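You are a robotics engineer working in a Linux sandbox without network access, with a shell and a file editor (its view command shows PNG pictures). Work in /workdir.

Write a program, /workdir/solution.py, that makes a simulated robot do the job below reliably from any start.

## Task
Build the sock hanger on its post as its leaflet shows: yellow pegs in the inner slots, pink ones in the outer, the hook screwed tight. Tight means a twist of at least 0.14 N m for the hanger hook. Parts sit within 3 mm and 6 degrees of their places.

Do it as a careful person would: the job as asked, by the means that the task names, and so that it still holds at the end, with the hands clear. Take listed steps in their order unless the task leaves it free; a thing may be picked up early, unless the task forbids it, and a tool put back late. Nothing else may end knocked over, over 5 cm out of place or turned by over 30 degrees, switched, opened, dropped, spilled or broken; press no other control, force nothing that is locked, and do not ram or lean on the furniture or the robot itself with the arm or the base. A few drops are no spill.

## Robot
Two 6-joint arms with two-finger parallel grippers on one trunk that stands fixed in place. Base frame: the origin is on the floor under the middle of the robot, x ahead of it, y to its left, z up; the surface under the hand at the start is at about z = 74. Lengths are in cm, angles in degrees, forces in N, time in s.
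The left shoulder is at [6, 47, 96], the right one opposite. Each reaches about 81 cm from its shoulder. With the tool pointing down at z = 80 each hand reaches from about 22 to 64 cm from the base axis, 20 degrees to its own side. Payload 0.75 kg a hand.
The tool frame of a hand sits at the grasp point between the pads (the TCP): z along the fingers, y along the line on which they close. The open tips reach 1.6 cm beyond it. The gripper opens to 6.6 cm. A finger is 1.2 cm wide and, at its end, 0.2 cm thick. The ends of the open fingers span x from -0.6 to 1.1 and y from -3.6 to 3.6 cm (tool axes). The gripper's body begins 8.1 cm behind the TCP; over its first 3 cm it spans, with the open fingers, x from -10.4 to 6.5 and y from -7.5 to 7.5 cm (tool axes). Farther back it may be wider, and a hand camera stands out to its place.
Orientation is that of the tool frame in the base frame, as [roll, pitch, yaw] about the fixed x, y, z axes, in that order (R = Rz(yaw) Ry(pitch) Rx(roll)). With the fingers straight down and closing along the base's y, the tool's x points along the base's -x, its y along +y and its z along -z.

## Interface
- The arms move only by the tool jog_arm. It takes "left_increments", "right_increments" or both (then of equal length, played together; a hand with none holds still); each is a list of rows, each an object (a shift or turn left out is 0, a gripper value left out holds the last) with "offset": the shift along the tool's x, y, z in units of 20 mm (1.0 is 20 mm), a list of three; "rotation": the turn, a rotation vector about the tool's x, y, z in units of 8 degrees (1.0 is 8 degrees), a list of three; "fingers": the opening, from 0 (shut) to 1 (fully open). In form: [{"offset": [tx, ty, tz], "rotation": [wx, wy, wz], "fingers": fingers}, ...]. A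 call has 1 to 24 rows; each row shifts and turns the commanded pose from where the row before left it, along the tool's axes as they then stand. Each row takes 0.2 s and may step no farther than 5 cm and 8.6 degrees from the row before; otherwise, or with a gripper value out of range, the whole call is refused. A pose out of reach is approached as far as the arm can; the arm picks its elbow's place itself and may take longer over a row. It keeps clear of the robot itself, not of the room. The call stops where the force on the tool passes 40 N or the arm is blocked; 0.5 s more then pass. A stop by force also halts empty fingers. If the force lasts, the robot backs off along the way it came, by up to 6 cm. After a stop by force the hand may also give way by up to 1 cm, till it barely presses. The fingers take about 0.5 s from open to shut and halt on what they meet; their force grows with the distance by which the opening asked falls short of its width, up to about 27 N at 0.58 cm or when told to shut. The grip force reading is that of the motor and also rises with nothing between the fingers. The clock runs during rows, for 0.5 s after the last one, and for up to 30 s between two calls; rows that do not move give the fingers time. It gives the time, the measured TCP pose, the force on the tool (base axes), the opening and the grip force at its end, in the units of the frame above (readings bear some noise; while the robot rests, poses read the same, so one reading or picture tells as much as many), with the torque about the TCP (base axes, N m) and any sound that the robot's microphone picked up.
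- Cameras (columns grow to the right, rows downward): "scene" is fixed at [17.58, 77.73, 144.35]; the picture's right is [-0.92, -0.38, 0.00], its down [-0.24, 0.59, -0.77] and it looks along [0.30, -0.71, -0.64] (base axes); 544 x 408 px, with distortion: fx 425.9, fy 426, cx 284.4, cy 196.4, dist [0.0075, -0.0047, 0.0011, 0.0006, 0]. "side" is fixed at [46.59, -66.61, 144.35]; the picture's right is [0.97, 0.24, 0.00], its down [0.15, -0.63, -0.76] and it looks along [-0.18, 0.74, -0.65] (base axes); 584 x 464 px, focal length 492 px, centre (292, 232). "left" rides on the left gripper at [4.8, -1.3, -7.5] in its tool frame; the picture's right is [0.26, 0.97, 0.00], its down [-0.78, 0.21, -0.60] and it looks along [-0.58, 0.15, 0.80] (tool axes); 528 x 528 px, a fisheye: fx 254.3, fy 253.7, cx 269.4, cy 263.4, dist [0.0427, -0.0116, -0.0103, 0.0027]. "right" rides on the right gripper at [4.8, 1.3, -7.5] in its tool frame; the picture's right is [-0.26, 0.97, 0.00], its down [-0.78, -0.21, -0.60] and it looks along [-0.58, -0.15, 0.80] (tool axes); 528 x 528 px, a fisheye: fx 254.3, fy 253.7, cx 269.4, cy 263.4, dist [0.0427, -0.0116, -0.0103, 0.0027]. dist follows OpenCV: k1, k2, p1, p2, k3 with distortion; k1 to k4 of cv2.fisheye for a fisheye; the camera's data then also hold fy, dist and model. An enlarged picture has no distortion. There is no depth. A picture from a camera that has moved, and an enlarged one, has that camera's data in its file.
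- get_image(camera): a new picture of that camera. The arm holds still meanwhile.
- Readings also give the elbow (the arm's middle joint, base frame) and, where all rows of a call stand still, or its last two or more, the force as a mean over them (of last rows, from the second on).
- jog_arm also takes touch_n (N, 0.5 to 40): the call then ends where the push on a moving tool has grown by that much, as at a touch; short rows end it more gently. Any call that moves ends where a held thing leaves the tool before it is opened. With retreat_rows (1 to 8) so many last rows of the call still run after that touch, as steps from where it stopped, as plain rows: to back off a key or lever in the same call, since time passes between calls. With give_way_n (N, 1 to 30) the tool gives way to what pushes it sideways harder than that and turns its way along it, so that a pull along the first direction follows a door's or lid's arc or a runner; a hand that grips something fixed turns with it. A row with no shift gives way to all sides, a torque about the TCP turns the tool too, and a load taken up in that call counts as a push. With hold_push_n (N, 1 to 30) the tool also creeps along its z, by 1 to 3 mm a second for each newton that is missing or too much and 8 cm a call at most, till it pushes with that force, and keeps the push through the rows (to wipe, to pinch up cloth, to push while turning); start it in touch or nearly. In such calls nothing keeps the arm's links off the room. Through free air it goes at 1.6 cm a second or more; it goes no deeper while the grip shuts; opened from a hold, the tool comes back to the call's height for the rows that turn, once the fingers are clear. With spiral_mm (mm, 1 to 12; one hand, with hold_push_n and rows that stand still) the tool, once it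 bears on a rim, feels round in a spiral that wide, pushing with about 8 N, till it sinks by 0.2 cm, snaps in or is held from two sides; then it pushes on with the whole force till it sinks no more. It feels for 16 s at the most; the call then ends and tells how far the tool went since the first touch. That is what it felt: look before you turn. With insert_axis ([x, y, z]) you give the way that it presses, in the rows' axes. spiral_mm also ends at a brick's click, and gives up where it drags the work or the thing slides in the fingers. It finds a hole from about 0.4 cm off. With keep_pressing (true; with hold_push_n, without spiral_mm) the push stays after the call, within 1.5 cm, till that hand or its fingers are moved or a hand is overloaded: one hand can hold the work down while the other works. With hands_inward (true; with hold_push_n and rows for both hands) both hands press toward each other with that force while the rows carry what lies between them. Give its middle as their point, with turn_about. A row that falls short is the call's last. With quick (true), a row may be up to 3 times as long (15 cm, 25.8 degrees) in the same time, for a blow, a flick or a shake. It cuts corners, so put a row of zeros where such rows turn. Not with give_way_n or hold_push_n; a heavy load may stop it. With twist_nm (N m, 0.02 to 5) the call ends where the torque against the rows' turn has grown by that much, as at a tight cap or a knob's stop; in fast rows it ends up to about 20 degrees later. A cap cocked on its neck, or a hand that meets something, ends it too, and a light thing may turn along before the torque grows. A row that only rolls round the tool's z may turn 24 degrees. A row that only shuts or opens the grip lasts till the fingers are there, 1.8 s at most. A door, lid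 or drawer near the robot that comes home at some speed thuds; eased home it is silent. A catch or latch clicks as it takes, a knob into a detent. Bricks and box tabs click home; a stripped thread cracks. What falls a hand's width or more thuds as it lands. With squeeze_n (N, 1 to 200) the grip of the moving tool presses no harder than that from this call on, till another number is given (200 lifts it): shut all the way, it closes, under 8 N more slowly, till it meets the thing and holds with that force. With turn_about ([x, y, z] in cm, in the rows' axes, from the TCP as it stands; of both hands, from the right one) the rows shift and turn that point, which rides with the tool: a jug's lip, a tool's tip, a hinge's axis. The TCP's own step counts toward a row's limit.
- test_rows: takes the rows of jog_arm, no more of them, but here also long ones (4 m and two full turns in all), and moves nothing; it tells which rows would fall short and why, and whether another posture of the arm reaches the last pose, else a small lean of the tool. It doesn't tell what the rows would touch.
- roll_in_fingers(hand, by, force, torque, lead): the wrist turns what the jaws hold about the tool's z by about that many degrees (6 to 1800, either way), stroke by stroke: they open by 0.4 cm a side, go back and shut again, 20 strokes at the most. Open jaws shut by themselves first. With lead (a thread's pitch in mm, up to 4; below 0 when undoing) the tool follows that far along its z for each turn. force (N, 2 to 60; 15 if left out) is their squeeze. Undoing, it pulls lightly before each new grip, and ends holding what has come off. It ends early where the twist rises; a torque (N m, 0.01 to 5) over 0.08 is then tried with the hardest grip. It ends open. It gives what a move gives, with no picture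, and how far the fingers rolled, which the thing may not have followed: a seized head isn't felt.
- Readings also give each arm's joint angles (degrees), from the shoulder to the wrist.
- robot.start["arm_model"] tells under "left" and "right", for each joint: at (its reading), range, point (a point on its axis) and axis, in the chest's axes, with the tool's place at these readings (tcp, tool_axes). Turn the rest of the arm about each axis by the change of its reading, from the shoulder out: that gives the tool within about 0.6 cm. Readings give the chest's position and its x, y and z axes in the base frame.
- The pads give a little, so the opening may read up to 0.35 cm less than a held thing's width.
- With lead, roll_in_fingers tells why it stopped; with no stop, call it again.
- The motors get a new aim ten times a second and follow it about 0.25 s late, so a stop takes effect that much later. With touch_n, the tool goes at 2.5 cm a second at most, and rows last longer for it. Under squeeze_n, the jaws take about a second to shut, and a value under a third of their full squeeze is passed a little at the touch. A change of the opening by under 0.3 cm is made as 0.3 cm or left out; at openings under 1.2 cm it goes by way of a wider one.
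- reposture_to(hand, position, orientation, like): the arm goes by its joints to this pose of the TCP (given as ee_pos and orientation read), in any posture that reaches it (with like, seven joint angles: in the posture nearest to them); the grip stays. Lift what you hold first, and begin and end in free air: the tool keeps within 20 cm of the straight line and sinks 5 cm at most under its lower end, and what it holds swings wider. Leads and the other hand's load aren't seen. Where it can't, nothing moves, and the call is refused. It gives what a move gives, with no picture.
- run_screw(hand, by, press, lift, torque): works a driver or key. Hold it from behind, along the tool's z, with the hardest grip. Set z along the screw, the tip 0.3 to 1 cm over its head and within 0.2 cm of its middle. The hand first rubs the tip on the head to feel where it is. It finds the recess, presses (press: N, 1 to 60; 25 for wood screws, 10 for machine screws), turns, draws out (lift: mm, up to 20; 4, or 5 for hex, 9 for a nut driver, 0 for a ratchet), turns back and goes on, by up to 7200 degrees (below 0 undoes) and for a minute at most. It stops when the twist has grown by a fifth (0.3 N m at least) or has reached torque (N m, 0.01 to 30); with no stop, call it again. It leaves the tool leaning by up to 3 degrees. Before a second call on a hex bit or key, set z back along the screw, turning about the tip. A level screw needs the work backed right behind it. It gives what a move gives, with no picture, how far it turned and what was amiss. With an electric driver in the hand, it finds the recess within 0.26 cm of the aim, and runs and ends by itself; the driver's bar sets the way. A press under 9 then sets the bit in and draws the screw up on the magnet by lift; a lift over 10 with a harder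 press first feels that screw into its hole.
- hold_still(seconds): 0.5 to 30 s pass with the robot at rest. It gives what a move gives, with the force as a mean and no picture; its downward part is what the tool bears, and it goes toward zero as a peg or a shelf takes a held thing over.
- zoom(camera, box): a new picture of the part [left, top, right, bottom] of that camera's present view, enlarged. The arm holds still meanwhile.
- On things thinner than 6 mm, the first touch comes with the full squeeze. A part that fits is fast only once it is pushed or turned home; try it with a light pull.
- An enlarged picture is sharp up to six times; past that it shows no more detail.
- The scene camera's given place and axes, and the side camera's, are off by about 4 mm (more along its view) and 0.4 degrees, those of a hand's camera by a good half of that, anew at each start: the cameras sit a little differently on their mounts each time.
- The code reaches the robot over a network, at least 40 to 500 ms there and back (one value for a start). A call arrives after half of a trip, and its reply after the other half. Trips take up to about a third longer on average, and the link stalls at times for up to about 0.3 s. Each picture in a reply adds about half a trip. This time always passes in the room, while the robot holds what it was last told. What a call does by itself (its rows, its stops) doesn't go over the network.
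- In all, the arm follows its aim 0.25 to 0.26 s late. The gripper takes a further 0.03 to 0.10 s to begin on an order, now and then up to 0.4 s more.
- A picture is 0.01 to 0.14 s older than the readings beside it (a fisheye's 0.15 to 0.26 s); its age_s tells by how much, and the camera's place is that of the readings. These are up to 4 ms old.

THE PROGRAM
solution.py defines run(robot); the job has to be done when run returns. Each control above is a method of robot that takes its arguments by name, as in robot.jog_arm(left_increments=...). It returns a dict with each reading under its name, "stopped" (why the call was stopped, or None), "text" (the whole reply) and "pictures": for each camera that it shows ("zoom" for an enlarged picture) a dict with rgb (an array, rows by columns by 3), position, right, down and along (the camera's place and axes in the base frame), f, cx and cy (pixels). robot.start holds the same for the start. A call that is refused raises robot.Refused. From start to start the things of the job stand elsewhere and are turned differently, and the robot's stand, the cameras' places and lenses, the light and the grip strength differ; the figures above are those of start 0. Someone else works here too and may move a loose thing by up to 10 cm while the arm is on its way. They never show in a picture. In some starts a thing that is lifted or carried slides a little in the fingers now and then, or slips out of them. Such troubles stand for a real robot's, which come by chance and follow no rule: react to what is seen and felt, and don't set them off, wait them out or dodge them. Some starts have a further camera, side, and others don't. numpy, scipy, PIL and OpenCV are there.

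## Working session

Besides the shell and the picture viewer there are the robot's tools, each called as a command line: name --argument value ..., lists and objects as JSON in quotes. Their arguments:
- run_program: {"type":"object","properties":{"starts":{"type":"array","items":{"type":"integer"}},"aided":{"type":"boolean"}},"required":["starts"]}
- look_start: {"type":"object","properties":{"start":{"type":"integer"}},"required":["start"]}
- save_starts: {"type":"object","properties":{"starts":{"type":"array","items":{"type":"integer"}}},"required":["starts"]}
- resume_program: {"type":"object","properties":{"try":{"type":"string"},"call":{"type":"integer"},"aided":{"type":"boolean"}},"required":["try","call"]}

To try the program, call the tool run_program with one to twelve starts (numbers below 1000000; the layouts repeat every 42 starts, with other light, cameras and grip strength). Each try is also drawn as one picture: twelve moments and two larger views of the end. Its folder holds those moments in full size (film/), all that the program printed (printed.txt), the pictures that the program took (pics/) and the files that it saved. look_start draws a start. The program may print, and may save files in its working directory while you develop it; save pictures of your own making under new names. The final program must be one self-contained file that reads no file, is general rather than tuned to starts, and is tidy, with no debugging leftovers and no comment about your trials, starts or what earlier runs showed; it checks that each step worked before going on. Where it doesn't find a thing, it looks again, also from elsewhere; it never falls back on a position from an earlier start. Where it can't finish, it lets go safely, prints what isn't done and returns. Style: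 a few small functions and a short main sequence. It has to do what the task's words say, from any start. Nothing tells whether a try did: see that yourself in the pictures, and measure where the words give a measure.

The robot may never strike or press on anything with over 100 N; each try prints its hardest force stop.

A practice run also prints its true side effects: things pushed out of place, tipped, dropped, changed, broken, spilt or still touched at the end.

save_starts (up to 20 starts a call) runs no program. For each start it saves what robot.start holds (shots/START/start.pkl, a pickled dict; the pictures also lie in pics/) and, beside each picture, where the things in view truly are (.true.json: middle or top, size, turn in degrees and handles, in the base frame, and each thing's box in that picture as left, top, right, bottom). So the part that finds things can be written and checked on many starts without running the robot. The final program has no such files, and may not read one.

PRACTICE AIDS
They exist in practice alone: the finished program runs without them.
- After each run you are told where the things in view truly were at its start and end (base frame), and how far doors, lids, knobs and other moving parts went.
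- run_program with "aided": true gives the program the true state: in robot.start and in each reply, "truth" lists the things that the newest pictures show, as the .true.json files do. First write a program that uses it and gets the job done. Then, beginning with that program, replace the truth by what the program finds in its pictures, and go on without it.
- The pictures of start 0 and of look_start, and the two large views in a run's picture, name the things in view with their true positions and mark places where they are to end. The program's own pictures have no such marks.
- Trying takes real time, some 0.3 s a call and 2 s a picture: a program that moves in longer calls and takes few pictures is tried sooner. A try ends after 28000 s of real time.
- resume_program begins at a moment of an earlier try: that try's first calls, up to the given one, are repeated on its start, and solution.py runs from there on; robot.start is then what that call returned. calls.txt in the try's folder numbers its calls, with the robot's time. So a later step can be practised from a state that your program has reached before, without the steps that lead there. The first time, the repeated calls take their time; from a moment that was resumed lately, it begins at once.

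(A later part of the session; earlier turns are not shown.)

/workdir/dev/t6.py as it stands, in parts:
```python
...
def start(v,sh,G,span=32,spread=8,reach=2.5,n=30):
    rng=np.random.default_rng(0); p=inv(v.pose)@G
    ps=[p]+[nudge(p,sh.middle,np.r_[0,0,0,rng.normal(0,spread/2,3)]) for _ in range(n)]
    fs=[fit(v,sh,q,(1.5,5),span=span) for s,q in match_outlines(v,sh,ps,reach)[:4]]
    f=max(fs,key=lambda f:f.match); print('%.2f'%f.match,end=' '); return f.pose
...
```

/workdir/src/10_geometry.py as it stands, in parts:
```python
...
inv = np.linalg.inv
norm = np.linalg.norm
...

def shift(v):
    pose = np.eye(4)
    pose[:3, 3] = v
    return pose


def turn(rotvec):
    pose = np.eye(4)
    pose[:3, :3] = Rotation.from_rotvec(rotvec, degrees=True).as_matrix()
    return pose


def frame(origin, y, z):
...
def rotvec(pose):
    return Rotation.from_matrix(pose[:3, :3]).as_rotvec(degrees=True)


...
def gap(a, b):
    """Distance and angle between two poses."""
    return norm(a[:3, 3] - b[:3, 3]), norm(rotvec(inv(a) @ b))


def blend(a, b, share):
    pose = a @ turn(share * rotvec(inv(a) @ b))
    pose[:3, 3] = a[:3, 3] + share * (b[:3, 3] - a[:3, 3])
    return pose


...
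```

View /workdir/start0/pics/000_scene.png

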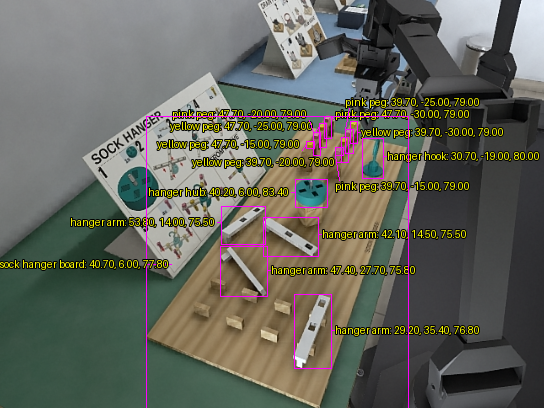

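View /workdir/start0/pics/000_side.png

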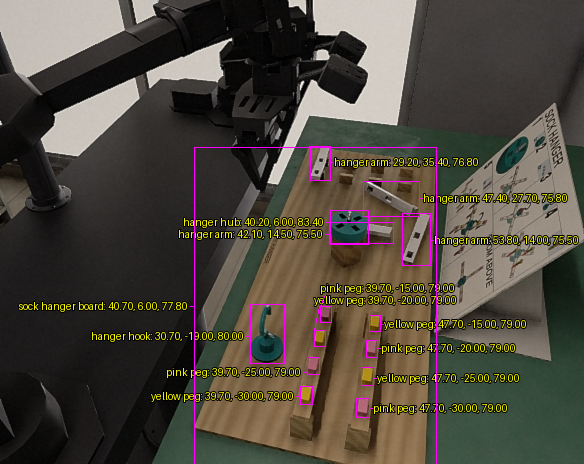

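```bash
cd /workdir && cat summ.py && python summ.py 0 42 | cut -c1-260 && ls shots/0 shots/0/pics && cat shots/1/pics/000_scene.true.json | head -c 2500
```

```text
import json,glob,pickle,sys,os
for s in range(int(sys.argv[1]),int(sys.argv[2])):
    if not os.path.exists(f'shots/{s}'): continue
    d=pickle.load(open(f'shots/{s}/start.pkl','rb'))
    th={}
    for f in glob.glob(f'shots/{s}/pics/*.true.json'):
        for t in json.load(open(f))['things']:
            th[(t['name'],tuple(t['centre']))]=t
    g=lambda n:[t for k,t in sorted(th.items()) if t['name']==n]
    f=lambda t:'(%.0f,%.0f,%.1f y%d t%d)'%(*t['centre'],t['yaw'],t['tilt'])
    print(s,'S' if 'side' in d['pictures'] else '-','hub',g('hanger hub')[0]['centre'][:2],g('hanger hub')[0]['yaw'],'hook',*map(f,g('hanger hook')),'arms',*map(f,g('hanger arm')), 'sc',d['pictures']['scene']['position'].round().tolist(), 'R',[round(x) for x in d['right_ee_pos']])
0 S hub [40.2, 6.0] -45.0 hook (31,-19,80.0 y-90 t0) arms (29,35,76.8 y-90 t0) (42,14,75.5 y168 t9) (47,28,75.8 y146 t72) (54,14,75.5 y-101 t9) sc [18.0, 78.0, 144.0] R [31, -17, 110]
1 S hub [45.2, 11.0] -45.0 hook (30,-13,77.5 y114 t92) arms (34,18,75.5 y-128 t9) (40,50,76.4 y-106 t180) (56,20,75.5 y-54 t9) (60,42,75.5 y-94 t9) sc [30.0, 95.0, 140.0] R [33, -13, 103]
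2 S hub [50.2, -4.0] -45.0 hook (37,-30,77.2 y157 t85) arms (34,30,75.1 y-112 t13) (46,25,76.8 y-90 t0) (63,-0,75.5 y-94 t9) (71,28,75.5 y82 t180) sc [29.0, 64.0, 166.0] R [44, -34, 104]
3 S hub [45.2, 1.0] -45.0 hook (32,-21,77.5 y52 t92) arms (37,35,76.7 y-16 t7) (42,18,75.5 y-71 t9) (48,30,76.8 y-90 t0) (58,24,75.5 y87 t9) sc [-30.0, -105.0, 203.0] R [36, -22, 104]
4 S hub [45.2, -4.0] -45.0 hook (37,-31,77.5 y46 t92) arms (35,31,76.0 y113 t90) (42,19,76.1 y-90 t14) (53,14,75.5 y-179 t9) (53,32,75.8 y121 t17) sc [-14.0, -98.0, 220.0] R [40, -37, 110]
5 S hub [45.2, 1.0] -45.0 hook (33,-23,77.5 y46 t92) arms (41,30,76.8 y-90 t0) (43,10,75.5 y-116 t9) (51,26,76.0 y-73 t90) (59,41,75.1 y55 t13) sc [20.0, -63.0, 153.0] R [26, -12, 109]
6 S hub [45.2, 1.0] -45.0 hook (32,-22,77.5 y90 t92) arms (35,41,75.4 y178 t10) (37,30,76.0 y5 t90) (54,8,75.5 y-93 t9) (57,38,75.8 y64 t17) sc [19.0, -72.0, 144.0] R [31, -18, 108]
7 S hub [50.2, 1.0] -45.0 hook (39,-23,77.5 y-2 t92) arms (40,24,76.4 y-177 t180) (47,16,75.5 y134 t9) (53,31,76.8 y-111 t0) (60,24,76.7 y94 t3) sc [10.0, -121.0, 186.0] R [29, -75, 103]
8 S hub [55.2, -4.0] -45.0 hook (40,-28,77.5 y-97 t92) arms (49,8,75.5 y-31 t9) (55,35,75.3 y-118 t45) (55,25,76.0 y-173 t90) (65,10,75.5 y40 t9) sc [-15.0, 82.0, 228.0] R [36, -22, 103]
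9 S hub [50.2, 11.0] -45.0 hook (43,-14,77.5 y164 t92) arms (35,24,75.1 y-129 t13) (46,41,76.8 y-105 t0) (54,25,75.5 y45 t9) (67,46,75.0 y-174 t5) sc [18.0, 79.0, 147.0] R [34, -9, 103]
10 S hub [55.2, 1.0] -45.0 hook (42,-24,77.5 y-52 t92) arms (43,40,76.0 y-163 t90) (48,12,75.5 y-134 t9) (55,27,76.6 y106 t3) (70,28,76.0 y-139 t90) sc [12.0, -90.0, 166.0] R [29, -75, 103]
11 S hub [50.2, 6.0] -45.0 hook (42,-23,77.5 y-15 t92) arms (37,24,75.1 y-168 t13) (42,32,76.8 y-160 t0) (54,23,75.5 y179 t9) (61,36,76.4 y175 t180) sc [20.0, -43.0, 168.0] R [30, -18, 113]
12 S hub [50.2, -4.0] -45.0 hook (45,-34,77.5 y-36 t92) arms (41,21,76.0 y-83 t90) (41,-4,75.5 y-109 t9) (57,20,76.0 y-107 t90) (67,30,75.1 y-5 t13) sc [26.0, 65.0, 154.0] R [38, -34, 110]
13 S hub [45.2, -9.0] -45.0 hook (31,-33,77.5 y-177 t93) arms (30,3,76.0 y-138 t90) (41,20,76.8 y-90 t0) (49,4,75.5 y16 t9) (56,30,75.0 y-60 t5) sc [3.0, 55.0, 199.0] R [38, -32, 106]
14 S hub [50.2, 11.0] -45.0 hook (43,-18,77.5 y-21 t92) arms (38,33,76.0 y35 t90) (52,40,75.5 y-1 t9) (56,20,75.5 y-71 t9) (60,52,75.1 y83 t13) sc [39.0, -50.0, 166.0] R [31, -17, 108]
15 S hub [40.2, -4.0] -45.0 hook (33,-27,77.5 y37 t92) arms (32,-6,75.5 y-118 t9) (37,16,75.5 y-178 t9) (45,7,75.5 y-10 t9) (53,19,76.0 y86 t90) sc [79.0, -61.0, 149.0] R [37, -34, 108]
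16 S hub [45.2, 1.0] -45.0 hook (32,-19,76.0 y102 t99) arms (34,8,75.5 y-109 t9) (35,29,76.8 y-87 t0) (47,14,75.5 y-122 t9) (50,32,76.8 y-42 t0) sc [71.0, -64.0, 150.0] R [30, -20, 113]
17 S hub [50.2, -9.0] -45.0 hook (33,-33,76.9 y129 t99) arms (43,8,75.5 y6 t9) (45,-2,75.5 y-154 t9) (46,22,76.8 y116 t0) (56,16,76.4 y88 t180) sc [25.0, -83.0, 140.0] R [37, -33, 108]
18 S hub [45.2, 6.0] -45.0 hook (31,-12,76.0 y111 t99) arms (35,35,76.4 y-6 t180) (39,25,75.5 y-85 t9) (51,37,76.0 y99 t90) (54,22,75.5 y31 t9) sc [31.0, 69.0, 160.0] R [33, -13, 103]
19 S hub [45.2, -4.0] -45.0 hook (36,-31,77.5 y126 t92) arms (33,15,75.5 y-68 t9) (45,35,75.1 y81 t13) (47,12,75.5 y-68 t9) (62,27,76.5 y-169 t172) sc [1.0, -139.0, 184.0] R [39, -31, 106]
20 S hub [45.2, 1.0] -45.0 hook (30,-23,77.5 y97 t92) arms (34,20,75.5 y-12 t9) (44,11,75.5 y-20 t9) (44,37,76.4 y95 t180) (61,27,76.0 y-48 t90) sc [41.0, -51.0, 169.0] R [28, -22, 113]
21 S hub [50.2, -4.0] -45.0 hook (37,-31,77.5 y-152 t92) arms (30,29,75.5 y98 t180) (41,7,75.5 y-163 t9) (58,11,75.5 y11 t9) (65,28,76.4 y-82 t180) sc [91.0, -76.0, 188.0] R [37, -24, 104]
22 S hub [50.2, 11.0] -45.0 hook (35,-12,76.1 y-45 t108) arms (35,26,76.0 y-120 t90) (59,26,75.5 y-88 t9) (63,50,75.1 y120 t13) (69,37,75.1 y-21 t13) sc [23.0, 91.0, 145.0] R [35, -7, 103]
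23 S hub [45.2, 11.0] -45.0 hook (36,-16,77.5 y140 t92) arms (33,24,75.3 y-174 t12) (35,19,75.5 y-10 t9) (43,51,75.1 y136 t13) (61,48,75.3 y141 t45) sc [7.0, -44.0, 158.0] R [33, -13, 103]
24 S hub [45.2, 6.0] -45.0 hook (30,-17,77.5 y-85 t92) arms (36,17,75.5 y-88 t9) (37,32,75.5 y81 t9) (45,21,75.5 y-2 t9) (67,42,75.5 y76 t180) sc [9.0, 87.0, 142.0] R [26, -13, 108]
25 S hub [50.2, 1.0] -45.0 hook (36,-22,77.5 y-138 t92) arms (34,40,74.7 y73 t9) (40,21,75.5 y-137 t9) (53,41,75.5 y-170 t9) (62,26,75.4 y8 t10) sc [-10.0, -104.0, 196.0] R [30, -74, 106]
26 S hub [45.2, -4.0] -45.0 hook (28,-28,76.9 y118 t99) arms (31,28,76.0 y45 t90) (42,24,76.8 y-79 t0) (54,4,75.5 y-110 t9) (59,26,75.0 y-173 t5) sc [-45.0, 79.0, 214.0] R [33, -25, 109]
27 S hub [45.2, 6.0] -45.0 hook (35,-21,77.5 y4 t92) arms (32,16,75.5 y-78 t9) (34,43,75.6 y99 t17) (45,42,75.5 y-164 t9) (45,21,75.5 y155 t9) sc [27.0, 82.0, 150.0] R [31, -16, 108]
28 S hub [40.2, -4.0] -45.0 hook (29,-32,77.5 y-92 t92) arms (32,36,76.0 y37 t90) (34,-9,75.5 y-75 t9) (40,13,75.5 y166 t9) (51,26,76.8 y94 t0) sc [-39.0, 71.0, 173.0] R [32, -31, 111]
29 S hub [45.2, 11.0] -45.0 hook (34,-17,77.5 y-64 t92) arms (32,46,75.2 y-139 t16) (42,44,76.8 y108 t5) (56,11,75.5 y-95 t9) (58,40,76.4 y-7 t180) sc [-20.0, -97.0, 209.0] R [27, -10, 106]
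30 S hub [50.2, 1.0] -45.0 hook (37,-18,76.0 y104 t99) arms (35,24,76.0 y134 t90) (40,5,75.5 y-45 t9) (54,38,75.6 y103 t17) (58,13,75.5 y-42 t9) sc [16.0, 72.0, 151.0] R [27, -22, 115]
31 S hub [45.2, -4.0] -45.0 hook (32,-27,77.2 y-166 t85) arms (32,35,75.5 y77 t41) (34,12,75.5 y-88 t9) (46,35,75.0 y-100 t5) (50,3,75.5 y-8 t9) sc [63.0, -66.0, 154.0] R [40, -33, 107]
32 S hub [45.2, 11.0] -45.0 hook (34,-15,77.5 y14 t92) arms (37,29,75.5 y16 t9) (37,47,76.0 y-76 t90) (55,31,76.6 y108 t3) (59,46,75.0 y150 t5) sc [-3.0, 81.0, 139.0] R [31, -16, 106]
33 S hub [50.2, 1.0] -45.0 hook (39,-28,77.5 y-10 t92) arms (34,25,76.4 y96 t180) (49,14,75.5 y-35 t9) (52,33,76.9 y-71 t22) (66,34,75.5 y105 t9) sc [12.0, 66.0, 157.0] R [36, -21, 106]
34 S hub [40.2, -4.0] -45.0 hook (22,-30,76.9 y-110 t99) arms (32,5,75.5 y-99 t9) (40,19,76.0 y-65 t13) (41,35,75.5 y0 t9) (49,29,76.8 y180 t0) sc [37.0, 75.0, 141.0] R [40, -38, 110]
35 S hub [45.2, 6.0] -45.0 hook (32,-16,77.5 y148 t92) arms (25,43,75.5 y-99 t180) (45,41,76.0 y-72 t90) (55,17,75.5 y-12 t9) (57,39,76.8 y-148 t4) sc [11.0, 75.0, 157.0] R [27, -9, 108]
36 S hub [45.2, 1.0] -45.0 hook (39,-28,77.5 y-84 t92) arms (36,31,75.5 y3 t9) (41,16,75.5 y66 t9) (42,41,75.1 y144 t13) (60,30,76.2 y145 t10) sc [9.0, -46.0, 167.0] R [36, -21, 107]
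37 S hub [45.2, -4.0] -45.0 hook (32,-32,77.2 y162 t85) arms (31,4,75.5 y-89 t9) (41,2,75.5 y-16 t9) (49,34,75.5 y7 t9) (57,19,76.0 y-99 t90) sc [54.0, 82.0, 185.0] R [40, -34, 110]
38 S hub [45.2, -4.0] -45.0 hook (35,-30,77.5 y43 t92) arms (32,33,76.3 y-51 t8) (41,8,75.5 y-56 t9) (52,-9,75.5 y-85 t9) (58,32,76.4 y-11 t180) sc [21.0, -79.0, 143.0] R [39, -29, 107]
39 S hub [45.2, 6.0] -45.0 hook (33,-17,77.5 y-178 t92) arms (32,27,76.4 y134 t180) (33,15,75.0 y-37 t5) (38,40,76.1 y29 t15) (57,45,75.2 y41 t17) sc [61.0, -84.0, 180.0] R [33, -13, 103]
40 S hub [50.2, -4.0] -45.0 hook (36,-32,77.2 y154 t85) arms (40,9,75.5 y-36 t9) (44,28,76.0 y-90 t90) (59,38,75.9 y28 t99) (60,-4,75.5 y-82 t9) sc [22.0, -74.0, 147.0] R [29, -20, 112]
41 S hub [40.2, -4.0] -45.0 hook (33,-31,77.5 y-30 t92) arms (40,4,75.5 y-28 t9) (46,32,76.0 y119 t90) (47,19,76.0 y153 t90) (53,7,75.5 y-73 t9) sc [-66.0, -130.0, 234.0] R [34, -36, 109]
shots/0:
pics
start.pkl

shots/0/pics:
000_left.json
000_left.png
000_left.true.json
000_right.json
000_right.png
000_right.true.json
000_scene.json
000_scene.png
000_scene.true.json
000_side.json
000_side.png
000_side.true.json
{"time_s": 0.0, "things": [{"name": "hanger arm", "centre": [56.5, 20.1, 75.5], "size": [13.7, 2.2, 3.0], "yaw": -54.0, "tilt": 9, "foot_top_z": [72.9, 78.1], "box": [198, 204, 227, 240]}, {"name": "hanger arm", "centre": [60.1, 42.0, 75.5], "size": [13.7, 2.2, 3.0], "yaw": -94.0, "tilt": 9, "foot_top_z": [72.9, 78.1], "box": [145, 264, 186, 320]}, {"name": "hanger arm", "centre": [39.9, 50.0, 76.4], "size": [13.7, 2.2, 3.0], "yaw": -106.0, "tilt": 180, "foot_top_z": [74.9, 77.9], "box": [238, 303, 281, 371]}, {"name": "hanger arm", "centre": [34.3, 18.3, 75.5], "size": [13.7, 2.2, 3.0], "yaw": -128.0, "tilt": 9, "foot_top_z": [72.9,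 78.1], "box": [282, 207, 327, 239]}, {"name": "yellow peg", "centre": [52.7, -10.0, 79.0], "size": [2.2, 1.4, 7.0], "yaw": -90.0, "tilt": 0, "foot_top_z": [75.5, 82.5], "box": [246, 136, 252, 143]}, {"name": "yellow peg", "centre": [52.7, -20.0, 79.0], "size": [2.2, 1.4, 7.0], "yaw": -90.0, "tilt": 0, "foot_top_z": [75.5, 82.5], "box": [252, 121, 257, 143]}, {"name": "yellow peg", "centre": [44.7, -25.0, 79.0], "size": [2.2, 1.4, 7.0], "yaw": -90.0, "tilt": 0, "foot_top_z": [75.5, 82.5], "box": [279, 115, 284, 137]}, {"name": "yellow peg", "centre": [44.7, -15.0, 79.0], "size": [2.2, 1.4, 7.0], "yaw": -90.0, "tilt": 0, "foot_top_z": [75.5, 82.5], "box": [275, 130, 280, 149]}, {"name": "pink peg", "centre": [52.7, -15.0, 79.0], "size": [2.2, 1.4, 7.0], "yaw": -90.0, "tilt": 0, "foot_top_z": [75.5, 82.5], "box": [248, 128, 254, 151]}, {"name": "pink peg", "centre": [52.7, -25.0, 79.0], "size": [2.2, 1.4, 7.0], "yaw": -90.0, "tilt": 0, "foot_top_z": [75.5, 82.5], "box": [254, 114, 259, 136]}, {"name": "pink peg", "centre": [44.7, -10.0, 79.0], "size": [2.2, 1.4, 7.0], "yaw": -90.0, "tilt": 0, "foot_top_z": [75.5, 82.5], "box": [273, 137, 279, 144]}, {"name": "pink peg", "centre": [44.7, -20.0, 79.0], "size": [2.2, 1.4, 7.0], "yaw": -90.0, "tilt": 0, "foot_top_z": [75.5, 82.5], "box": [277, 122, 283, 144]}, {"name": "hanger hook", "centre": [30.3, -12.9, 77.5], "size": [5.6, 5.6, 10.2], "yaw": 114.0, "tilt": 92, "foot_top_z": [74.6, 80.5], "box": [311, 135, 333, 164]}, {"name": "hanger hub", "centre": [45.2, 11.0, 83.4], "size": [7.2, 7.2, 7.0], "yaw": -45.0, "tilt": 0, "foot_top_z": [79.9, 86.9], "box": [248, 164, 278, 190]}, {"name": "sock hanger board", "centre": [45.7, 11.0, 77.8], "size": [82.0, 33.6, 7.6], "yaw": -90.0, "tilt": 0, "foot_top_z": [74.0, 81.6], "box": [137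, 115, 331, 354]}]}
```

```bash
cd /workdir && cat dev/t4.py dev/t6.py dev/t1.py; python - <<'E'
import pickle
s=pickle.load(open('shots/1/start.pkl','rb'))
print(s.keys()); print(s['text']); 
import json
print(s['arm_model'])
for k,p in s['pictures'].items(): print(k,{a:b for a,b in p.items() if a!='rgb'})
E
```

```text
exec(open('dev/t1.py').read().split("if __name__")[0])
out=pickle.load(open('dev/hubobs.pkl','rb'))
def chain(h,q):
    s=-1 if h=='left' else 1
    fr=[shift([6,-47*s,96])@turn(q[0]*Z)]
    fr.append(fr[-1]@turn(q[1]*Y)); fr.append(fr[-1]@shift([6,0,30])@turn(q[2]*Y)); fr.append(fr[-1]@turn(q[3]*Z))
    fr.append(fr[-1]@shift(30*Z)@turn(q[4]*Y)); fr.append(fr[-1]@turn(q[5]*Z)); fr.append(fr[-1]@shift(20*Z)); return fr
AX=[Z,Y,Y,Z,Y,Z]
def qs(h,r):
    s=-1 if h=='left' else 1; j=r[h+'_joint angles']; return np.array([s*j[0],j[1],j[3],s*j[4],j[5],s*j[6]])
def P(r,h):
    T=shift(r[h+'_ee_pos']); T[:3,:3]=Rotation.from_euler('xyz',r[h+'_orientation'],degrees=True).as_matrix(); return T
for st in out:
  for hand in('left','right'):
    rows=[]
    for h,r,C,p,cmd,H in out[st]:
        if h!=hand: continue
        q=qs(h,r); fr=chain(h,q); T=P(r,h)
        Ct=H@inv(p); E=Ct@inv(C); tcp=T[:3,3]
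        e=np.r_[apply(E,tcp)-tcp,rotvec(E)]
        J=np.array([np.r_[np.cross(f[:3,:3]@a,tcp-f[:3,3])*np.pi/180,f[:3,:3]@a] for f,a in zip(fr,AX)]).T
        rows.append((q,e,J,T,fr,gap(fr[-1],T)))
    if len(rows)<10: continue
    print(st,hand,len(rows),'fk gap',np.max([r[5] for r in rows],0))
    es=np.array([r[1] for r in rows]); print('  raw mean',es.mean(0),'sd',es.std(0))
    dq=np.array([np.linalg.solve(r[2],r[1]) for r in rows]); print('  dq mean',dq.mean(0),'sd',dq.std(0))
    W=np.array([1,1,1,.3,.3,.3])
    for name in('offs','offs+mount','offs+mount+grav'):
        A=[];b=[]
        for q,e,J,T,fr,_ in rows:
            cols=[J]
            if 'mount' in name:
                R=T[:3,:3]; cols.append(np.block([[R,0*R],[0*R,R]]))
            if 'grav' in name:
                com=T[:3,3]-10*T[:3,2]
                tau=np.array([np.cross(com-f[:3,3],-Z)@(f[:3,:3]@a) for f,a in zip(fr,AX)])/10
                cols.append((J*tau)[:,1:])
            A.append(np.hstack(cols)*W[:,None]); b.append(e*W)
        A=np.vstack(A);b=np.concatenate(b); x=np.linalg.solve(A.T@A+0.02*np.eye(A.shape[1]),A.T@b)
        res=(b-A@x).reshape(-1,6)/W

    if hand=="left":
        for (q,e,J,T,fr,_),rr in list(zip(rows,res))[:18]: print("     ",q.round(),T[:3,3],rr)
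exec(open('dev/t1.py').read().split("if __name__")[0])
def P(r,h):
    T=shift(r[h+'_ee_pos']); T[:3,:3]=Rotation.from_euler('xyz',r[h+'_orientation'],degrees=True).as_matrix(); return T
def start(v,sh,G,span=32,spread=8,reach=2.5,n=30):
    rng=np.random.default_rng(0); p=inv(v.pose)@G
    ps=[p]+[nudge(p,sh.middle,np.r_[0,0,0,rng.normal(0,spread/2,3)]) for _ in range(n)]
    fs=[fit(v,sh,q,(1.5,5),span=span) for s,q in match_outlines(v,sh,ps,reach)[:4]]
    f=max(fs,key=lambda f:f.match); print('%.2f'%f.match,end=' '); return f.pose
log=pickle.load(open('runs/008_start0/log.pkl','rb')); log7=pickle.load(open('runs/007_start0/log.pkl','rb'))
ims=[]
# peg
sh=peg_shape(**PEGP); views=[];poses=[]
for l in log:
    if l['tag']=='pegside':
        v=View(l['pic']); views.append(v); poses.append(start(v,sh,P(l['r'],'right')@shift(1.6*Z)@turn(180*X),48))
v=View(log[4]['pic']); views.append(v); poses.append(start(v,sh,P(log[4]['r'],'right')@shift(1.6*Z)@turn(180*X)))
sh=refit(peg_shape,PEGP,views,poses,['hy','hz','r','bx','by','L','tx','tz'],16); ims+=[draw(v,[(sh,p)]) for v,p in zip(views,poses)][1:]
# hook
sh=hook_shape(**HOOKP); views=[];poses=[]
for l in log7[:4]:
    v=View(l['pic']); views.append(v); poses.append(start(v,sh,shift([30.7,-19,74.9])@turn(90*Z)))
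sh=refit(hook_shape,HOOKP,views,poses,['dh','nr','nh','cr','ch','wr','ph','z0','rc','rr','a0','a1'],24); ims+=[draw(v,[(sh,p)]) for v,p in zip(views,poses)]
# arm
sh=arm_shape(**ARMP); views=[];poses=[]
A=lambda c,yaw,tilt: shift(c)@turn(yaw*Z)@turn(tilt*Y)@shift(-sh.middle)
for l in log:
    if l['tag']=='arm':
        v=View(l['pic']); views.append(v); poses.append(start(v,sh,A([29.2,35.4,76.8],-90,0)))
for l in [l for l in pickle.load(open('runs/009_start11/log.pkl','rb'))][:0]: pass
import json
for k,G in ((9,A([29.2,35.4,76.8],-90,0)),(10,A([42.1,14.5,75.5],168,9)),(10,A([53.8,14,75.5],-101,9)),(8,A([53.8,14,75.5],-101,9))):
    pic=json.load(open('runs/005_start0/pics/%03d_zoom.json'%k)); pic['rgb']=cv2.imread('runs/005_start0/pics/%03d_zoom.png'%k)[:,:,::-1].copy()
    v=View(pic); views.append(v); poses.append(start(v,sh,G,12))
sh=refit(arm_shape,ARMP,views,poses,['w','h','t0','t1','tw','td','a0','a1','b0','b1','sw'],16); ims+=[cv2.resize(draw(v,[(sh,p)]),(528,528)) for v,p in zip(views,poses)][:4]
sheet(ims,4,size=480)
for f in ('src/10_geometry.py','src/30_vision.py','dev/shapes0.py','dev/viz.py'): exec(open(f).read())
import pickle,time
from scipy.optimize import least_squares
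def blobinit(v,shape,pose):
    m=(v.mask(shape.colour)>0.5).astype(np.uint8)
    n,l,st,ce=cv2.connectedComponentsWithStats(m)
    p=v.project(apply(pose,shape.middle))
    k=1+np.argmax([st[i,4]/(1+(norm(ce[i]-p)/100)**2) for i in range(1,n)])
    pose=pose.copy(); mid=apply(pose,shape.middle)
    pose[:3,3]+=v.rays(ce[k])*norm(mid)-mid
    return pose
def refit(make,P,views,poses,free,rounds=3):
    for it in range(rounds):
        sh=make(**P); obs=[]
        for i,v in enumerate(views):
            f=fit(v,sh,poses[i],span=8 if it==0 else 5,slack=(2,10)); poses[i]=f.pose
        # joint GN with numeric derivs of the shape
        H=np.zeros((len(free),)*2); g=np.zeros(len(free))
        shs=[make(**{**P,k:P[k]+1e-4}) for k in free]
        if any(len(s.points)!=len(sh.points) for s in shs): P[free[0]]+=3e-4; print('resample'); shs=[s if len(s.points)==len(sh.points) else sh for s in shs]
        for v,pose in zip(views,poses):
            eye=inv(pose)[:3,3]; pts=lambda s:s.points+s.radii*unit(np.cross(s.tangents,eye-s.points))
            sc=EdgeScan(v,sh,pose,10,most=5000); allp=pts(sh)
            idx=np.array([np.argmin(((allp-p)**2).sum(1)) for p in sc.points])
            miss,sure=sc.pull(pose,3.0 if it<rounds/2 else 1.5)
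            Jp=np.column_stack([sc.offsets(nudge(pose,sh.middle,0.01*e))/0.01 for e in np.eye(6)])
            Js=np.column_stack([((v.project(apply(pose,pts(s)[idx]))-sc.pixels)*sc.across).sum(1)/1e-4 for s in shs]); Js[abs(Js)>2000]=0
            w=np.sqrt(sure)[:,None]; Jp*=w;Js*=w;r=miss*w[:,0]
            Q,_=np.linalg.qr(Jp); Js-=Q@(Q.T@Js); r-=Q@(Q.T@r)
            H+=Js.T@Js; g+=Js.T@r
        d=np.linalg.solve(H+np.diag([100. if abs(P[k])<20 and k!='ph' else 0.3 for k in free]),g)*1.3
        for k,x in zip(free,d): P[k]=float(P[k]+x)
    print({k:round(x,3) for k,x in P.items()}); return make(**P)
if __name__=='__main__':
    log=[l for l in pickle.load(open('runs/009_start11/log.pkl','rb')) if l['tag']=='hub']
    H=shift([50.2,6,84.3])@turn(-45*Z); sh=hub_shape(**HUBP)
    views=[];poses=[]
    for l in log[::3]:
        v=View(l['pic']); p=blobinit(v,sh,inv(v.pose)@H); t=time.time()
        f=fit(v,sh,p,(1.5,6),span=48); print('%.2f %.2f %.2fs'%(f.share,f.match,time.time()-t),end='; ')
        if f.match>0.3: views.append(v);poses.append(f.pose)
    sh=refit(hub_shape,HUBP,views,poses,['s0','s1','sw','st','sr','h'],10)
    sheet([draw(v,[(sh,p)]) for v,p in zip(views[::3][:6],poses[::3])],3)
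dict_keys(['stopped', 'text', 't', 'left_ee_pos', 'left_orientation', 'left_ft_force', 'left_moment', 'left_grip_width', 'left_grip_force', 'left_joint angles', 'left_elbow', 'right_ee_pos', 'right_orientation', 'right_ft_force', 'right_moment', 'right_grip_width', 'right_grip_force', 'right_joint angles', 'right_elbow', 'chest position', 'chest axes', 'pictures', 'arm_model'])
t: 0.0
left_ee_pos: [33.84, 9.91, 103.36]
left_orientation: [179.3, -0.6, 179.8]
left_ft_force: [0.0, 0.2, 0.1]
left_moment: [0.02, -0.02, 0.04]
left_grip_width: 6.6
left_grip_force: 0.0
left_joint angles: [53.1, 21.9, 0.0, 64.7, 0.1, 94.2, 52.9]
left_elbow: [16.0, 33.6, 121.6]
right_ee_pos: [32.96, -12.57, 103.4]
right_orientation: [-179.2, -0.6, -179.8]
right_ft_force: [0.3, 0.9, 0.3]
right_moment: [-0.01, -0.03, 0.0]
right_grip_width: 6.6
right_grip_force: 0.0
right_joint angles: [52.0, 16.2, 0.0, 73.4, 0.0, 91.4, 51.7]
right_elbow: [14.7, -35.9, 123.11]
chest position: [0.0, -0.02, 95.99]
chest axes: [[1.0, 0.0, 0.0], [0.0, 1.0, 0.0], [0.0, 0.0, 1.0]]
{'left': {'at': [53.1, 21.95, 0.0, 64.73, 0.07, 94.23, 52.87], 'range': [[-175.0, 175.0], [-104.0, 70.0], [0.0, 0.0], [2.0, 178.0], [-175.0, 175.0], [-105.0, 126.0], [-175.0, 175.0]], 'point': [[6.0, 47.0, -4.8], [6.0, 47.0, 0.0], [6.0, 47.0, 0.0], [16.05, 33.62, 25.6], [28.03, 17.65, 26.76], [34.03, 9.66, 27.34], [33.92, 9.79, 16.86]], 'axis': [[0.0, 0.0, -1.0], [0.7997, 0.6004, 0.0], [0.0, 0.0, 0.0], [0.7997, 0.6004, 0.0], [-0.5993, 0.7984, -0.0579], [0.7998, 0.6003, -0.0012], [0.0105, -0.012, 0.9999]], 'slides': [False, False, False, False, False, False, False], 'tcp': [33.83, 9.9, 7.36], 'tool_axes': [[-0.9999, 0.0034, 0.0097], [0.0035, 0.9999, 0.0119], [-0.0097, 0.012, -0.9999]]}, 'right': {'at': [51.95, 16.2, 0.0, 73.4, 0.05, 91.41, 51.69],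 'range': [[-175.0, 175.0], [-104.0, 70.0], [0.0, 0.0], [2.0, 178.0], [-175.0, 175.0], [-105.0, 126.0], [-175.0, 175.0]], 'point': [[6.0, -47.0, -4.8], [6.0, -47.0, 0.0], [6.0, -47.0, 0.0], [14.68, -35.91, 27.15], [27.01, -20.16, 27.29], [33.17, -12.28, 27.36], [33.05, -12.42, 16.88]], 'axis': [[0.0, 0.0, 1.0], [-0.7875, 0.6163, 0.0], [0.0, 0.0, 0.0], [-0.7875, 0.6163, 0.0], [0.6163, 0.7875, 0.007], [-0.7875, 0.6163, 0.0008], [-0.0115, -0.0134, -0.9998]], 'slides': [False, False, False, False, False, False, False], 'tcp': [32.95, -12.55, 7.39], 'tool_axes': [[-0.9999, -0.0038, 0.0108], [-0.0039, 0.9999, -0.0133], [-0.0107, -0.0134, -0.9999]]}}
scene {'position': array([ 30.3 ,  95.47, 139.9 ]), 'right': array([-0.9946, -0.1036,  0.    ]), 'down': array([-0.061 ,  0.5858, -0.8081]), 'along': array([ 0.0837, -0.8038, -0.589 ]), 'f': 415.7, 'cx': 284.4, 'cy': 196.4, 'fy': 415.8, 'dist': array([ 0.0075, -0.0047,  0.0011,  0.0006,  0.    ]), 'model': 'radial', 'age_s': 0.099}
right {'position': array([ 28.21, -11.14, 110.94]), 'right': array([ 0.2528,  0.9674, -0.0173]), 'down': array([ 0.7828, -0.194 ,  0.5913]), 'along': array([ 0.5686, -0.1631, -0.8063]), 'f': 254.3, 'cx': 269.4, 'cy': 263.4, 'fy': 253.7, 'dist': array([ 0.0427, -0.0116, -0.0103,  0.0027]), 'model': 'fisheye', 'age_s': 0.232}
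left {'position': array([ 29.16,   8.57, 110.88]), 'right': array([-0.252 ,  0.9677,  0.0122]), 'down': array([0.7822, 0.1961, 0.5913]), 'along': array([ 0.5697,  0.1586, -0.8064]), 'f': 254.3, 'cx': 269.4, 'cy': 263.4, 'fy': 253.7, 'dist': array([ 0.0427, -0.0116, -0.0103,  0.0027]), 'model': 'fisheye', 'age_s': 0.202}
side {'position': array([ 15.18, -61.64, 139.9 ]), 'right': array([ 0.9383, -0.3459,  0.    ]), 'down': array([-0.1974, -0.5356, -0.8211]), 'along': array([ 0.284 ,  0.7704, -0.5708]), 'f': 531.6, 'cx': 292.0, 'cy': 232.0, 'age_s': 0.111}
```

```bash
cd /workdir && python - <<'E'
import pickle,glob,numpy as np
np.set_printoptions(precision=2,suppress=True,linewidth=200)
rows=[]
for f in sorted(glob.glob('shots/*/start.pkl')):
    s=pickle.load(open(f,'rb'))
    m=s['arm_model']
    rows.append([*s['chest position'],*m['left']['point'][1],*m['right']['point'][1],s['pictures']['left']['f'],s['pictures']['left']['cx'],s['pictures']['right']['f'],*s['pictures']['left']['rgb'].shape[:2],*s['pictures']['left']['dist']])
r=np.array(rows); print(r.min(0)); print(r.max(0))
# joint lag from the earlier log
for f in ('src/10_geometry.py',): exec(open(f).read())
def ik(h,T):
    w=T[:3,3]-20*T[:3,2]-[6,47 if h=='left' else -47,96]
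    L1,L2,o=np.hypot(6,30),30,np.degrees(np.arctan2(6,30))
    e=np.arccos(np.clip((w@w-L1**2-L2**2)/(2*L1*L2),-1,1))
    q1=np.degrees(np.arctan2(w[1],w[0])); u=np.degrees(np.arctan2(np.hypot(*w[:2]),w[2])-np.arctan2(L2*np.sin(e),L1+L2*np.cos(e)))
    q2,q3=u-o,np.degrees(e)+o
    R=(turn(q1*Z)@turn((q2+q3)*Y))[:3,:3].T@T[:3,:3]
    return np.r_[q1,q2,q3,Rotation.from_matrix(R).as_euler('ZYZ',degrees=True)]
def P(r,h):
    T=shift(r[h+'_ee_pos']); T[:3,:3]=Rotation.from_euler('xyz',r[h+'_orientation'],degrees=True).as_matrix(); return T
log=pickle.load(open('runs/009_start3/log.pkl','rb'))
last=None
for l in log[:34]:
    h=l['hand']; qc=ik(h,l['cmd'][h]); qr=ik(h,P(l['r'],h))
    print(h,qc.round(),'lag',qc-qr, 'd',None if last is None else (qr-last).round()); last=qr
print(l['r']['text'])
E
```

```text
[ -0.02  -0.02  95.98   6.    47.     0.     6.   -47.     0.   254.3  269.4  254.3  528.   528.     0.04  -0.01  -0.01   0.  ]
[  0.02   0.03  96.01   6.    47.     0.     6.   -47.     0.   254.3  269.4  254.3  528.   528.     0.04  -0.01  -0.01   0.  ]
left [-22.  -9. 102.   0.  87. -22.] lag [-0.26  0.07 -0.23  0.3  -0.04 -0.18] d None
left [-47.  15. 108. -11.  20.   6.] lag [-0.17  0.42 -0.02 -0.23 -0.85  0.38] d [-25.  23.   6. -11. -66.  28.]
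left [-45.  19.  97. -19.  32.  -2.] lag [ 0.04  0.74 -0.75  0.19  0.24 -0.45] d [  2.   4. -10.  -8.  11.  -7.]
left [-64.  44.  55.  34.  73. -71.] lag [-0.1   0.55 -0.38  0.4   0.03 -0.32] d [-19.  25. -43.  53.  41. -69.]
left [-52.  35.  68.   3.  58. -88.] lag [-0.02 -1.46  0.87 -0.27 -0.72  0.08] d [ 12.  -8.  13. -30. -14. -18.]
left [-67.  40.  65.  39.  70. -80.] lag [ 0.07  0.16  0.41  0.55 -0.34 -0.21] d [-15.   4.  -3.  35.  12.   8.]
left [-34.  39.  64. -35.  70. 104.] lag [-0.03  0.41 -0.46  0.28  0.23 -0.06] d [ 33.  -2.   0. -74.  -1. 184.]
left [ -53.   33.   64.    2.   65. -113.] lag [  -8.77  -13.58   22.6    15.21  -24.21 -288.16] d [-11.   8. -24.  22.  20.  71.]
left [-40.  25.  81. -17.  53.  79.] lag [  4.31 -21.2   40.15  -3.42 -36.05 -96.48] d [-0. -0.  0.  0. -0.  0.]
left [-60.  34.  73.  31.  59.  -4.] lag [ -19.65    9.92  -25.2    76.09   21.07 -179.49] d [  4. -23.  57. -32. -51.   0.]
left [-63.  49.  44.  29.  86.  11.] lag [ -22.58   26.75  -56.68   73.84   50.79 -164.3 ] d [-1. -2.  2.  0. -3.  0.]
left [-30.  45.  53. -38.  80. 116.] lag [ 13.91 -18.54  39.96 -14.71 -25.16 -53.24] d [ -3.  42. -87.  21.  70.  -6.]
left [ -51.   41.   56.   -4.   71. -106.] lag [  -6.76  -19.91   37.71   16.82  -31.79 -284.1 ] d [-1. -3.  5.  3. -2.  9.]
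left [ -60.   40.   56.   23.   73. -119.] lag [ -14.85  -20.87   36.9    43.62  -30.1  -297.69] d [-0. -0.  1.  0. -0.  0.]
left [-63.  29.  81.  30.  56. -60.] lag [ -18.46  -33.4    63.46   50.14  -48.17 -237.85] d [-0.  2. -1. -0.  1. -1.]
left [-35.  43.  55. -29.  76.  83.] lag [  9.98 -19.47  37.08  -8.69 -28.36 -95.09] d [-0. -0.  0. -0.  0. -0.]
left [-52.  42.  52.  12.  78.  55.] lag [  -7.61  -20.49   33.52   32.78  -25.9  -122.94] d [-0. -0.  0. -0. -0. -0.]
left [-40.  45.  46. -15.  83.  80.] lag [  4.85 -18.39  28.72   4.91 -21.88 -97.54] d [-0.  0. -1.  0.  0. -0.]
left [-38.  44.  46. -22.  86.  74.] lag [   7.2   -22.13   34.67   -1.62  -21.72 -101.89] d [-0.  3. -6.  0.  3. -2.]
left [-53.  43.  49.   7.  84.  -4.] lag [ -11.89  -20.14   32.36   31.38  -18.35 -126.73] d [  3.  -3.   6.  -4.  -5. -53.]
left [-54.  25.  85.  11.  42. -44.] lag [ -15.59  -37.53   66.47   46.61  -66.52 -135.87] d [  4.  -1.   1. -12.   6. -31.]
left [-60.  47.  44.  16.  84. -56.] lag [ -20.38  -15.77   25.08   47.75  -22.91 -138.8 ] d [ -1.  -0.   0.   5.  -1. -10.]
left [-42.  43.  52. -18.  77.  59.] lag [   2.57  -20.52   33.89    5.91  -30.53 -103.92] d [-5.  0. -1.  8.  0. 80.]
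left [-58.  37.  63.  24.  69.  57.] lag [ -13.38  -26.     45.57   47.39  -37.81 -106.1 ] d [ 0. -0.  0.  0. -0.  0.]
left [-42.  39.  55. -15.  75. -41.] lag [   5.52  -27.71   41.57   -0.06  -33.19 -164.06] d [ -3.   4.  -4.   9.   1. -40.]
left [-41.  31.  75. -20.  53. -76.] lag [   6.27  -35.67   61.02   -5.58  -55.53 -197.53] d [-0.  0.  1.  0. -0. -1.]
left [-37.  40.  58. -26.  72.  46.] lag [  12.37  -22.43   40.09  -14.59  -35.27 -127.62] d [-2. -4.  4.  3. -1. 51.]
left [-46.  36.  61. -12.  69. -95.] lag [  -3.51  -27.08   43.42    5.68  -41.6  -147.47] d [   7.    0.   -1.   -7.    3. -121.]
left [-54.  45.  47.  13.  81.  62.] lag [-11.55 -18.15  29.83  33.8  -22.44 -89.97] d [  0.   0.  -0.  -3.  -7. 100.]
left [-36.  20. 103. -60.  36. 116.] lag [ -0.61 -42.94  85.41 -26.68 -75.09 -36.  ] d [  8.  -0.   0. -13.   7.   0.]
left [-50.  30.  75.   1.  53. -53.] lag [ -9.85 -32.8   57.37  27.73 -54.01 -95.78] d [  -6.   -0.    1.    7.   -4. -109.]
left [-60.  40.  59.  23.  69. -89.] lag [ -16.34  -22.43   39.8    46.88  -34.43 -108.62] d [ -3.  -1.   1.   3.  -4. -23.]
left [-32.  29.  84. -44.  54.  73.] lag [  2.12 -42.28  71.4   -1.4  -54.11 -38.48] d [ 10.   9.  -6. -20.   5.  92.]
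right [ 22.  -9. 102.  -0.  87.  22.] lag [ 0.31  0.14 -0.65 -0.26  0.39  0.32] d [ 56. -80.  89.  43. -21. -89.]
t: 70.9
left_ee_pos: [60.8, 24.17, 95.63]
left_orientation: [171.9, 16.6, 59.9]
left_ft_force: [-1.9, 0.9, -0.1]
left_moment: [-0.07, -0.09, -0.02]
left_grip_width: 6.6
left_grip_force: 0.1
left_joint angles: [16.7, 58.6, 0.0, 15.8, 18.2, 100.7, -98.1]
left_elbow: [33.5, 38.81, 106.51]
left hand out of reach, approached as far as the arm can: row 10 (row 10: the arm is stretched; short by 1.9 cm and 3.0 degrees)
right_ee_pos: [34.91, -35.12, 104.74]
right_orientation: [179.8, -0.2, 180.0]
right_ft_force: [0.9, 0.1, -0.9]
right_moment: [-0.02, -0.01, 0.01]
right_grip_width: 6.6
right_grip_force: 0.1
right_joint angles: [22.1, -8.7, 0.0, 102.2, 0.3, 86.6, 22.1]
right_elbow: [7.2, -46.49, 126.59]
left joints allow a turn about the tool's z of: [70.0, -270.0]
chest position: [-0.0, 0.0, 96.01]
chest axes: [[1.0, 0.0, 0.0], [0.0, 1.0, 0.0], [0.0, 0.0, 1.0]]
```

```bash
cd /workdir && cat > src/40_kinematics.py <<'E'
# ---------------------------------------------------------------- the arms' kinematics

UPPER_ARM, FOREARM, HAND = np.array([6.0, 0, 30]), 30.0, 20.0
AXES = np.array([Z, Y, Y, Z, Y, Z])
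LOW = np.array([-175.0, -104, 2, -175, -105, -175])
HIGH = np.array([175.0, 70, 178, 175, 126, 175])


def links(shoulder, joints):
    """The frames of the six joints and of the TCP, for one set of joint angles or for many."""
    joints = np.asarray(joints, float)
    pose = np.broadcast_to(shift(shoulder), joints.shape[:-1] + (4, 4))
    frames = []
    for k, link in enumerate((0 * Z, 0 * Z, UPPER_ARM, 0 * Z, FOREARM * Z, 0 * Z)):
        pose = pose @ shift(link) @ turn(joints[..., k, None] * AXES[k])
        frames.append(pose)
    return frames + [pose @ shift(HAND * Z)]


def solve(shoulder, poses):
    """Joint angles (elbow up, wrist bent down) for one TCP pose or for many; a stretched arm where it's too far."""
    wrist = poses[..., :3, 3] - HAND * poses[..., :3, 2] - shoulder
    upper, kink = norm(UPPER_ARM), np.arctan2(UPPER_ARM[0], UPPER_ARM[2])
    bend = np.arccos(np.clip(((wrist ** 2).sum(-1) - upper ** 2 - FOREARM ** 2) / (2 * upper * FOREARM), -1, 1))
    waist = np.arctan2(wrist[..., 1], wrist[..., 0])
    lean = (np.arctan2(norm(wrist[..., :2], axis=-1), wrist[..., 2])
            - np.arctan2(FOREARM * np.sin(bend), upper + FOREARM * np.cos(bend)))
    forearm = turn(np.degrees(waist)[..., None] * Z) @ turn(np.degrees(lean + bend)[..., None] * Y)
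    r = np.swapaxes(forearm[..., :3, :3], -1, -2) @ poses[..., :3, :3]
    return np.degrees(np.stack([waist, lean - kink, bend + kink, np.arctan2(r[..., 1, 2], r[..., 0, 2]),
                                np.arccos(np.clip(r[..., 2, 2], -1, 1)), np.arctan2(r[..., 2, 1], -r[..., 2, 0])], -1))
E
python - <<'E'
import re
s=open('/workdir/src/10_geometry.py').read()
s=s.replace('''def shift(v):
    pose = np.eye(4)
    pose[:3, 3] = v
    return pose


def turn(rotvec):
    pose = np.eye(4)
    pose[:3, :3] = Rotation.from_rotvec(rotvec, degrees=True).as_matrix()
    return pose
''','''def shift(v):
    pose = np.tile(np.eye(4), np.shape(v)[:-1] + (1, 1))
    pose[..., :3, 3] = v
    return pose


def turn(rotvec):
    pose = shift(0 * rotvec)
    matrices = Rotation.from_rotvec(np.reshape(rotvec, (-1, 3)), degrees=True).as_matrix()
    pose[..., :3, :3] = matrices.reshape(pose.shape[:-2] + (3, 3))
    return pose
''')
open('/workdir/src/10_geometry.py','w').write(s)
E
cat > dev/base1.py <<'E'
import pickle
np.set_printoptions(precision=2,suppress=True,linewidth=200)
SH={'left':np.array([6,47,96.]),'right':np.array([6,-47,96.])}
def P(r,h):
    T=shift(r[h+'_ee_pos']); T[:3,:3]=Rotation.from_euler('xyz',r[h+'_orientation'],degrees=True).as_matrix(); return T
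def down(p,yaw=0,pitch=0,roll=0):
    return shift(np.array(p,float))@turn(yaw*Z)@turn(180*Y)@turn(pitch*Y)@turn(roll*X)
def rows_for(poses):
    out=[]
    for a,b in zip(poses,poses[1:]):
        d=inv(a)@b; out.append({'offset':(d[:3,3]/2).tolist(),'rotation':(rotvec(d)/8).tolist()})
    return out
class Bot:
    def __init__(s,robot):
        s.robot=robot; s.r=robot.start; s.aim={h:solve(SH[h],P(s.r,h)) for h in SH}; s.log=[]; s.pics=[]; s.f=open('log.txt','w')
    def say(s,*a): print(*a,file=s.f,flush=True)
    def q(s,h): return solve(SH[h],P(s.r,h))
    def note(s,h,tag):
        r=s.r; s.log.append(dict(tag=tag,hand=h,aim=s.aim[h].copy(),q=s.q(h),r={k:v for k,v in r.items() if k!='pictures'}))
        s.say(h[0],tag,'%.1f'%r['t'],'q',s.q(h),'lag',s.aim[h]-s.q(h),'p',np.array(r[h+'_ee_pos']),'e',np.array(r[h+'_ee_pos'])-links(SH[h],s.aim[h])[-1][:3,3],'F',r[h+'_ft_force'],r[h+'_moment'],r[h+'_grip_width'],r['stopped'] or '')
    def run_rows(s,h,rs,**k):
        for i in range(0,len(rs),24):
            s.r=s.robot.jog_arm(**{h+'_increments':rs[i:i+24]},**k)
            if s.r['stopped']: return False
        return True
    def goq(s,h,q,tag='',step=4.0,least=1,still=0,**k):
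        n=least
        while True:
            ps=links(SH[h],np.linspace(s.aim[h],q,n+1))[-1]
            if all(g[0]<=step and g[1]<=8.2 for g in map(gap,ps,ps[1:])): break
            n+=1
        ok=s.run_rows(h,rows_for(ps)+[{}]*still,**k); s.aim[h]=np.array(q,float); s.note(h,tag)
        if not ok: s.aim[h]=s.q(h)
        return ok
    def go(s,h,T,tag='',**k):
        q=solve(SH[h],T); assert (q>LOW).all() and (q<HIGH).all() and q[2]>15,q
        return s.goq(h,q,tag,**k)
    def line(s,h,T,tag='',step=1.0,still=0,**k):
        A=links(SH[h],s.aim[h])[-1]; g=gap(A,T); n=max(1,int(np.ceil(max(g[0]/step,g[1]/8))))
        ok=s.run_rows(h,rows_for([blend(A,T,i/n) for i in range(n+1)])+[{}]*still,**k); s.aim[h]=solve(SH[h],T); s.note(h,tag)
        if not ok: s.aim[h]=s.q(h)
        return ok
    def grip(s,h,w,**k):
        s.r=s.robot.jog_arm(**{h+'_increments':[{'fingers':w/6.6}]},**k); s.note(h,'grip'); s.say('   force',s.r[h+'_grip_force'])
    def pic(s,h,box=None,tag=''):
        r=s.robot.zoom(camera=h,box=box) if box else s.robot.get_image(camera=h)
        p=list(r['pictures'].values())[0]
        s.pics.append(dict(tag=tag,hand=h,pic=p,r={k:v for k,v in s.r.items() if k!='pictures'},truth=r.get('truth')))
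        return p
    def zoom_at(s,h,Pt,size,tag=''):
        T=P(s.r,h); sg=1 if h=='left' else -1
        C=np.array([[0.26*sg,0.97,0],[-0.78,0.21*sg,-0.6],[-0.58,0.15*sg,0.8]])
        q=C@(T[:3,:3].T@(np.array(Pt)-T[:3,3])-[4.8,-1.3*sg,-7.5]); th=np.arctan2(np.hypot(q[0],q[1]),q[2])
        u=np.array([269,263])+254*th*q[:2]/np.hypot(q[0],q[1]); w=254*size/2/np.linalg.norm(q)
        u=np.clip(u,w,528-w)
        return s.pic(h,[int(u[0]-w),int(u[1]-w),int(u[0]+w),int(u[1]+w)],tag)
    def save(s): pickle.dump(s.log,open('log.pkl','wb')); pickle.dump(s.pics,open('pics.pkl','wb'))
E
cat > dev/x5.py <<'E'
def run(robot):
    b=Bot(robot); rng=np.random.default_rng(1)
    try:
        b.go('right',down([28,-35,108]))
        for T in (down([45,10,100],-30,-20),down([52,0,102],-45,-50),down([35,30,98],20,0)):
            b.go('left',T,'far'); q0=b.aim['left'].copy()
            for d in [0.3]*7+[-0.3]*12+[1.5,0.1,0.1,0.1,0,0,-3,-0.1,-0.1,4]:
                b.goq('left',b.aim['left']+d*np.array([1,1,-1,1,1,1]),'step %.1f'%d)
        for i in range(30):
            while True:
                T=down([rng.uniform(30,58),rng.uniform(-5,45),rng.uniform(100,112)],rng.uniform(-120,60),rng.uniform(-50,10),rng.uniform(-20,20)); q=solve(SH['left'],T)
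                if (q>LOW+10).all() and (q<HIGH-10).all() and q[2]>35 and q[4]>20 and abs(q[3])<100: break
            b.goq('left',q,'big')
            s=rng.choice([-1,1],6)
            b.goq('left',q+2.5*s,'slow',least=3); b.goq('left',q-0.5*s,'slow',least=3)
    finally: b.save()
E
cat src/10_geometry.py src/40_kinematics.py dev/base1.py dev/x5.py > solution.py; python -c "
exec(open('solution.py').read())
q=np.array([[-30,20,70,10,60,-40.],[10,-20,100,-50,30,140.]]); print(solve(SH['left'],links(SH['left'],q)[-1])); print(solve(SH['left'],down([45,10,100],-30,-20)),solve(SH['left'],down([52,0,102],-45,-50)),down([52,0,102],0,-50))"
```

```text
[[-30.  20.  70.  10.  60. -40.]
 [ 10. -20. 100. -50.  30. 140.]]
[-45.43  22.98  71.76   5.72  66.03 -16.87] [-45.8   31.2   65.88   1.13  32.93  -1.47] [[ -0.64   0.     0.77  52.  ]
 [  0.     1.     0.     0.  ]
 [ -0.77   0.    -0.64 102.  ]
 [  0.     0.     0.     1.  ]]
```

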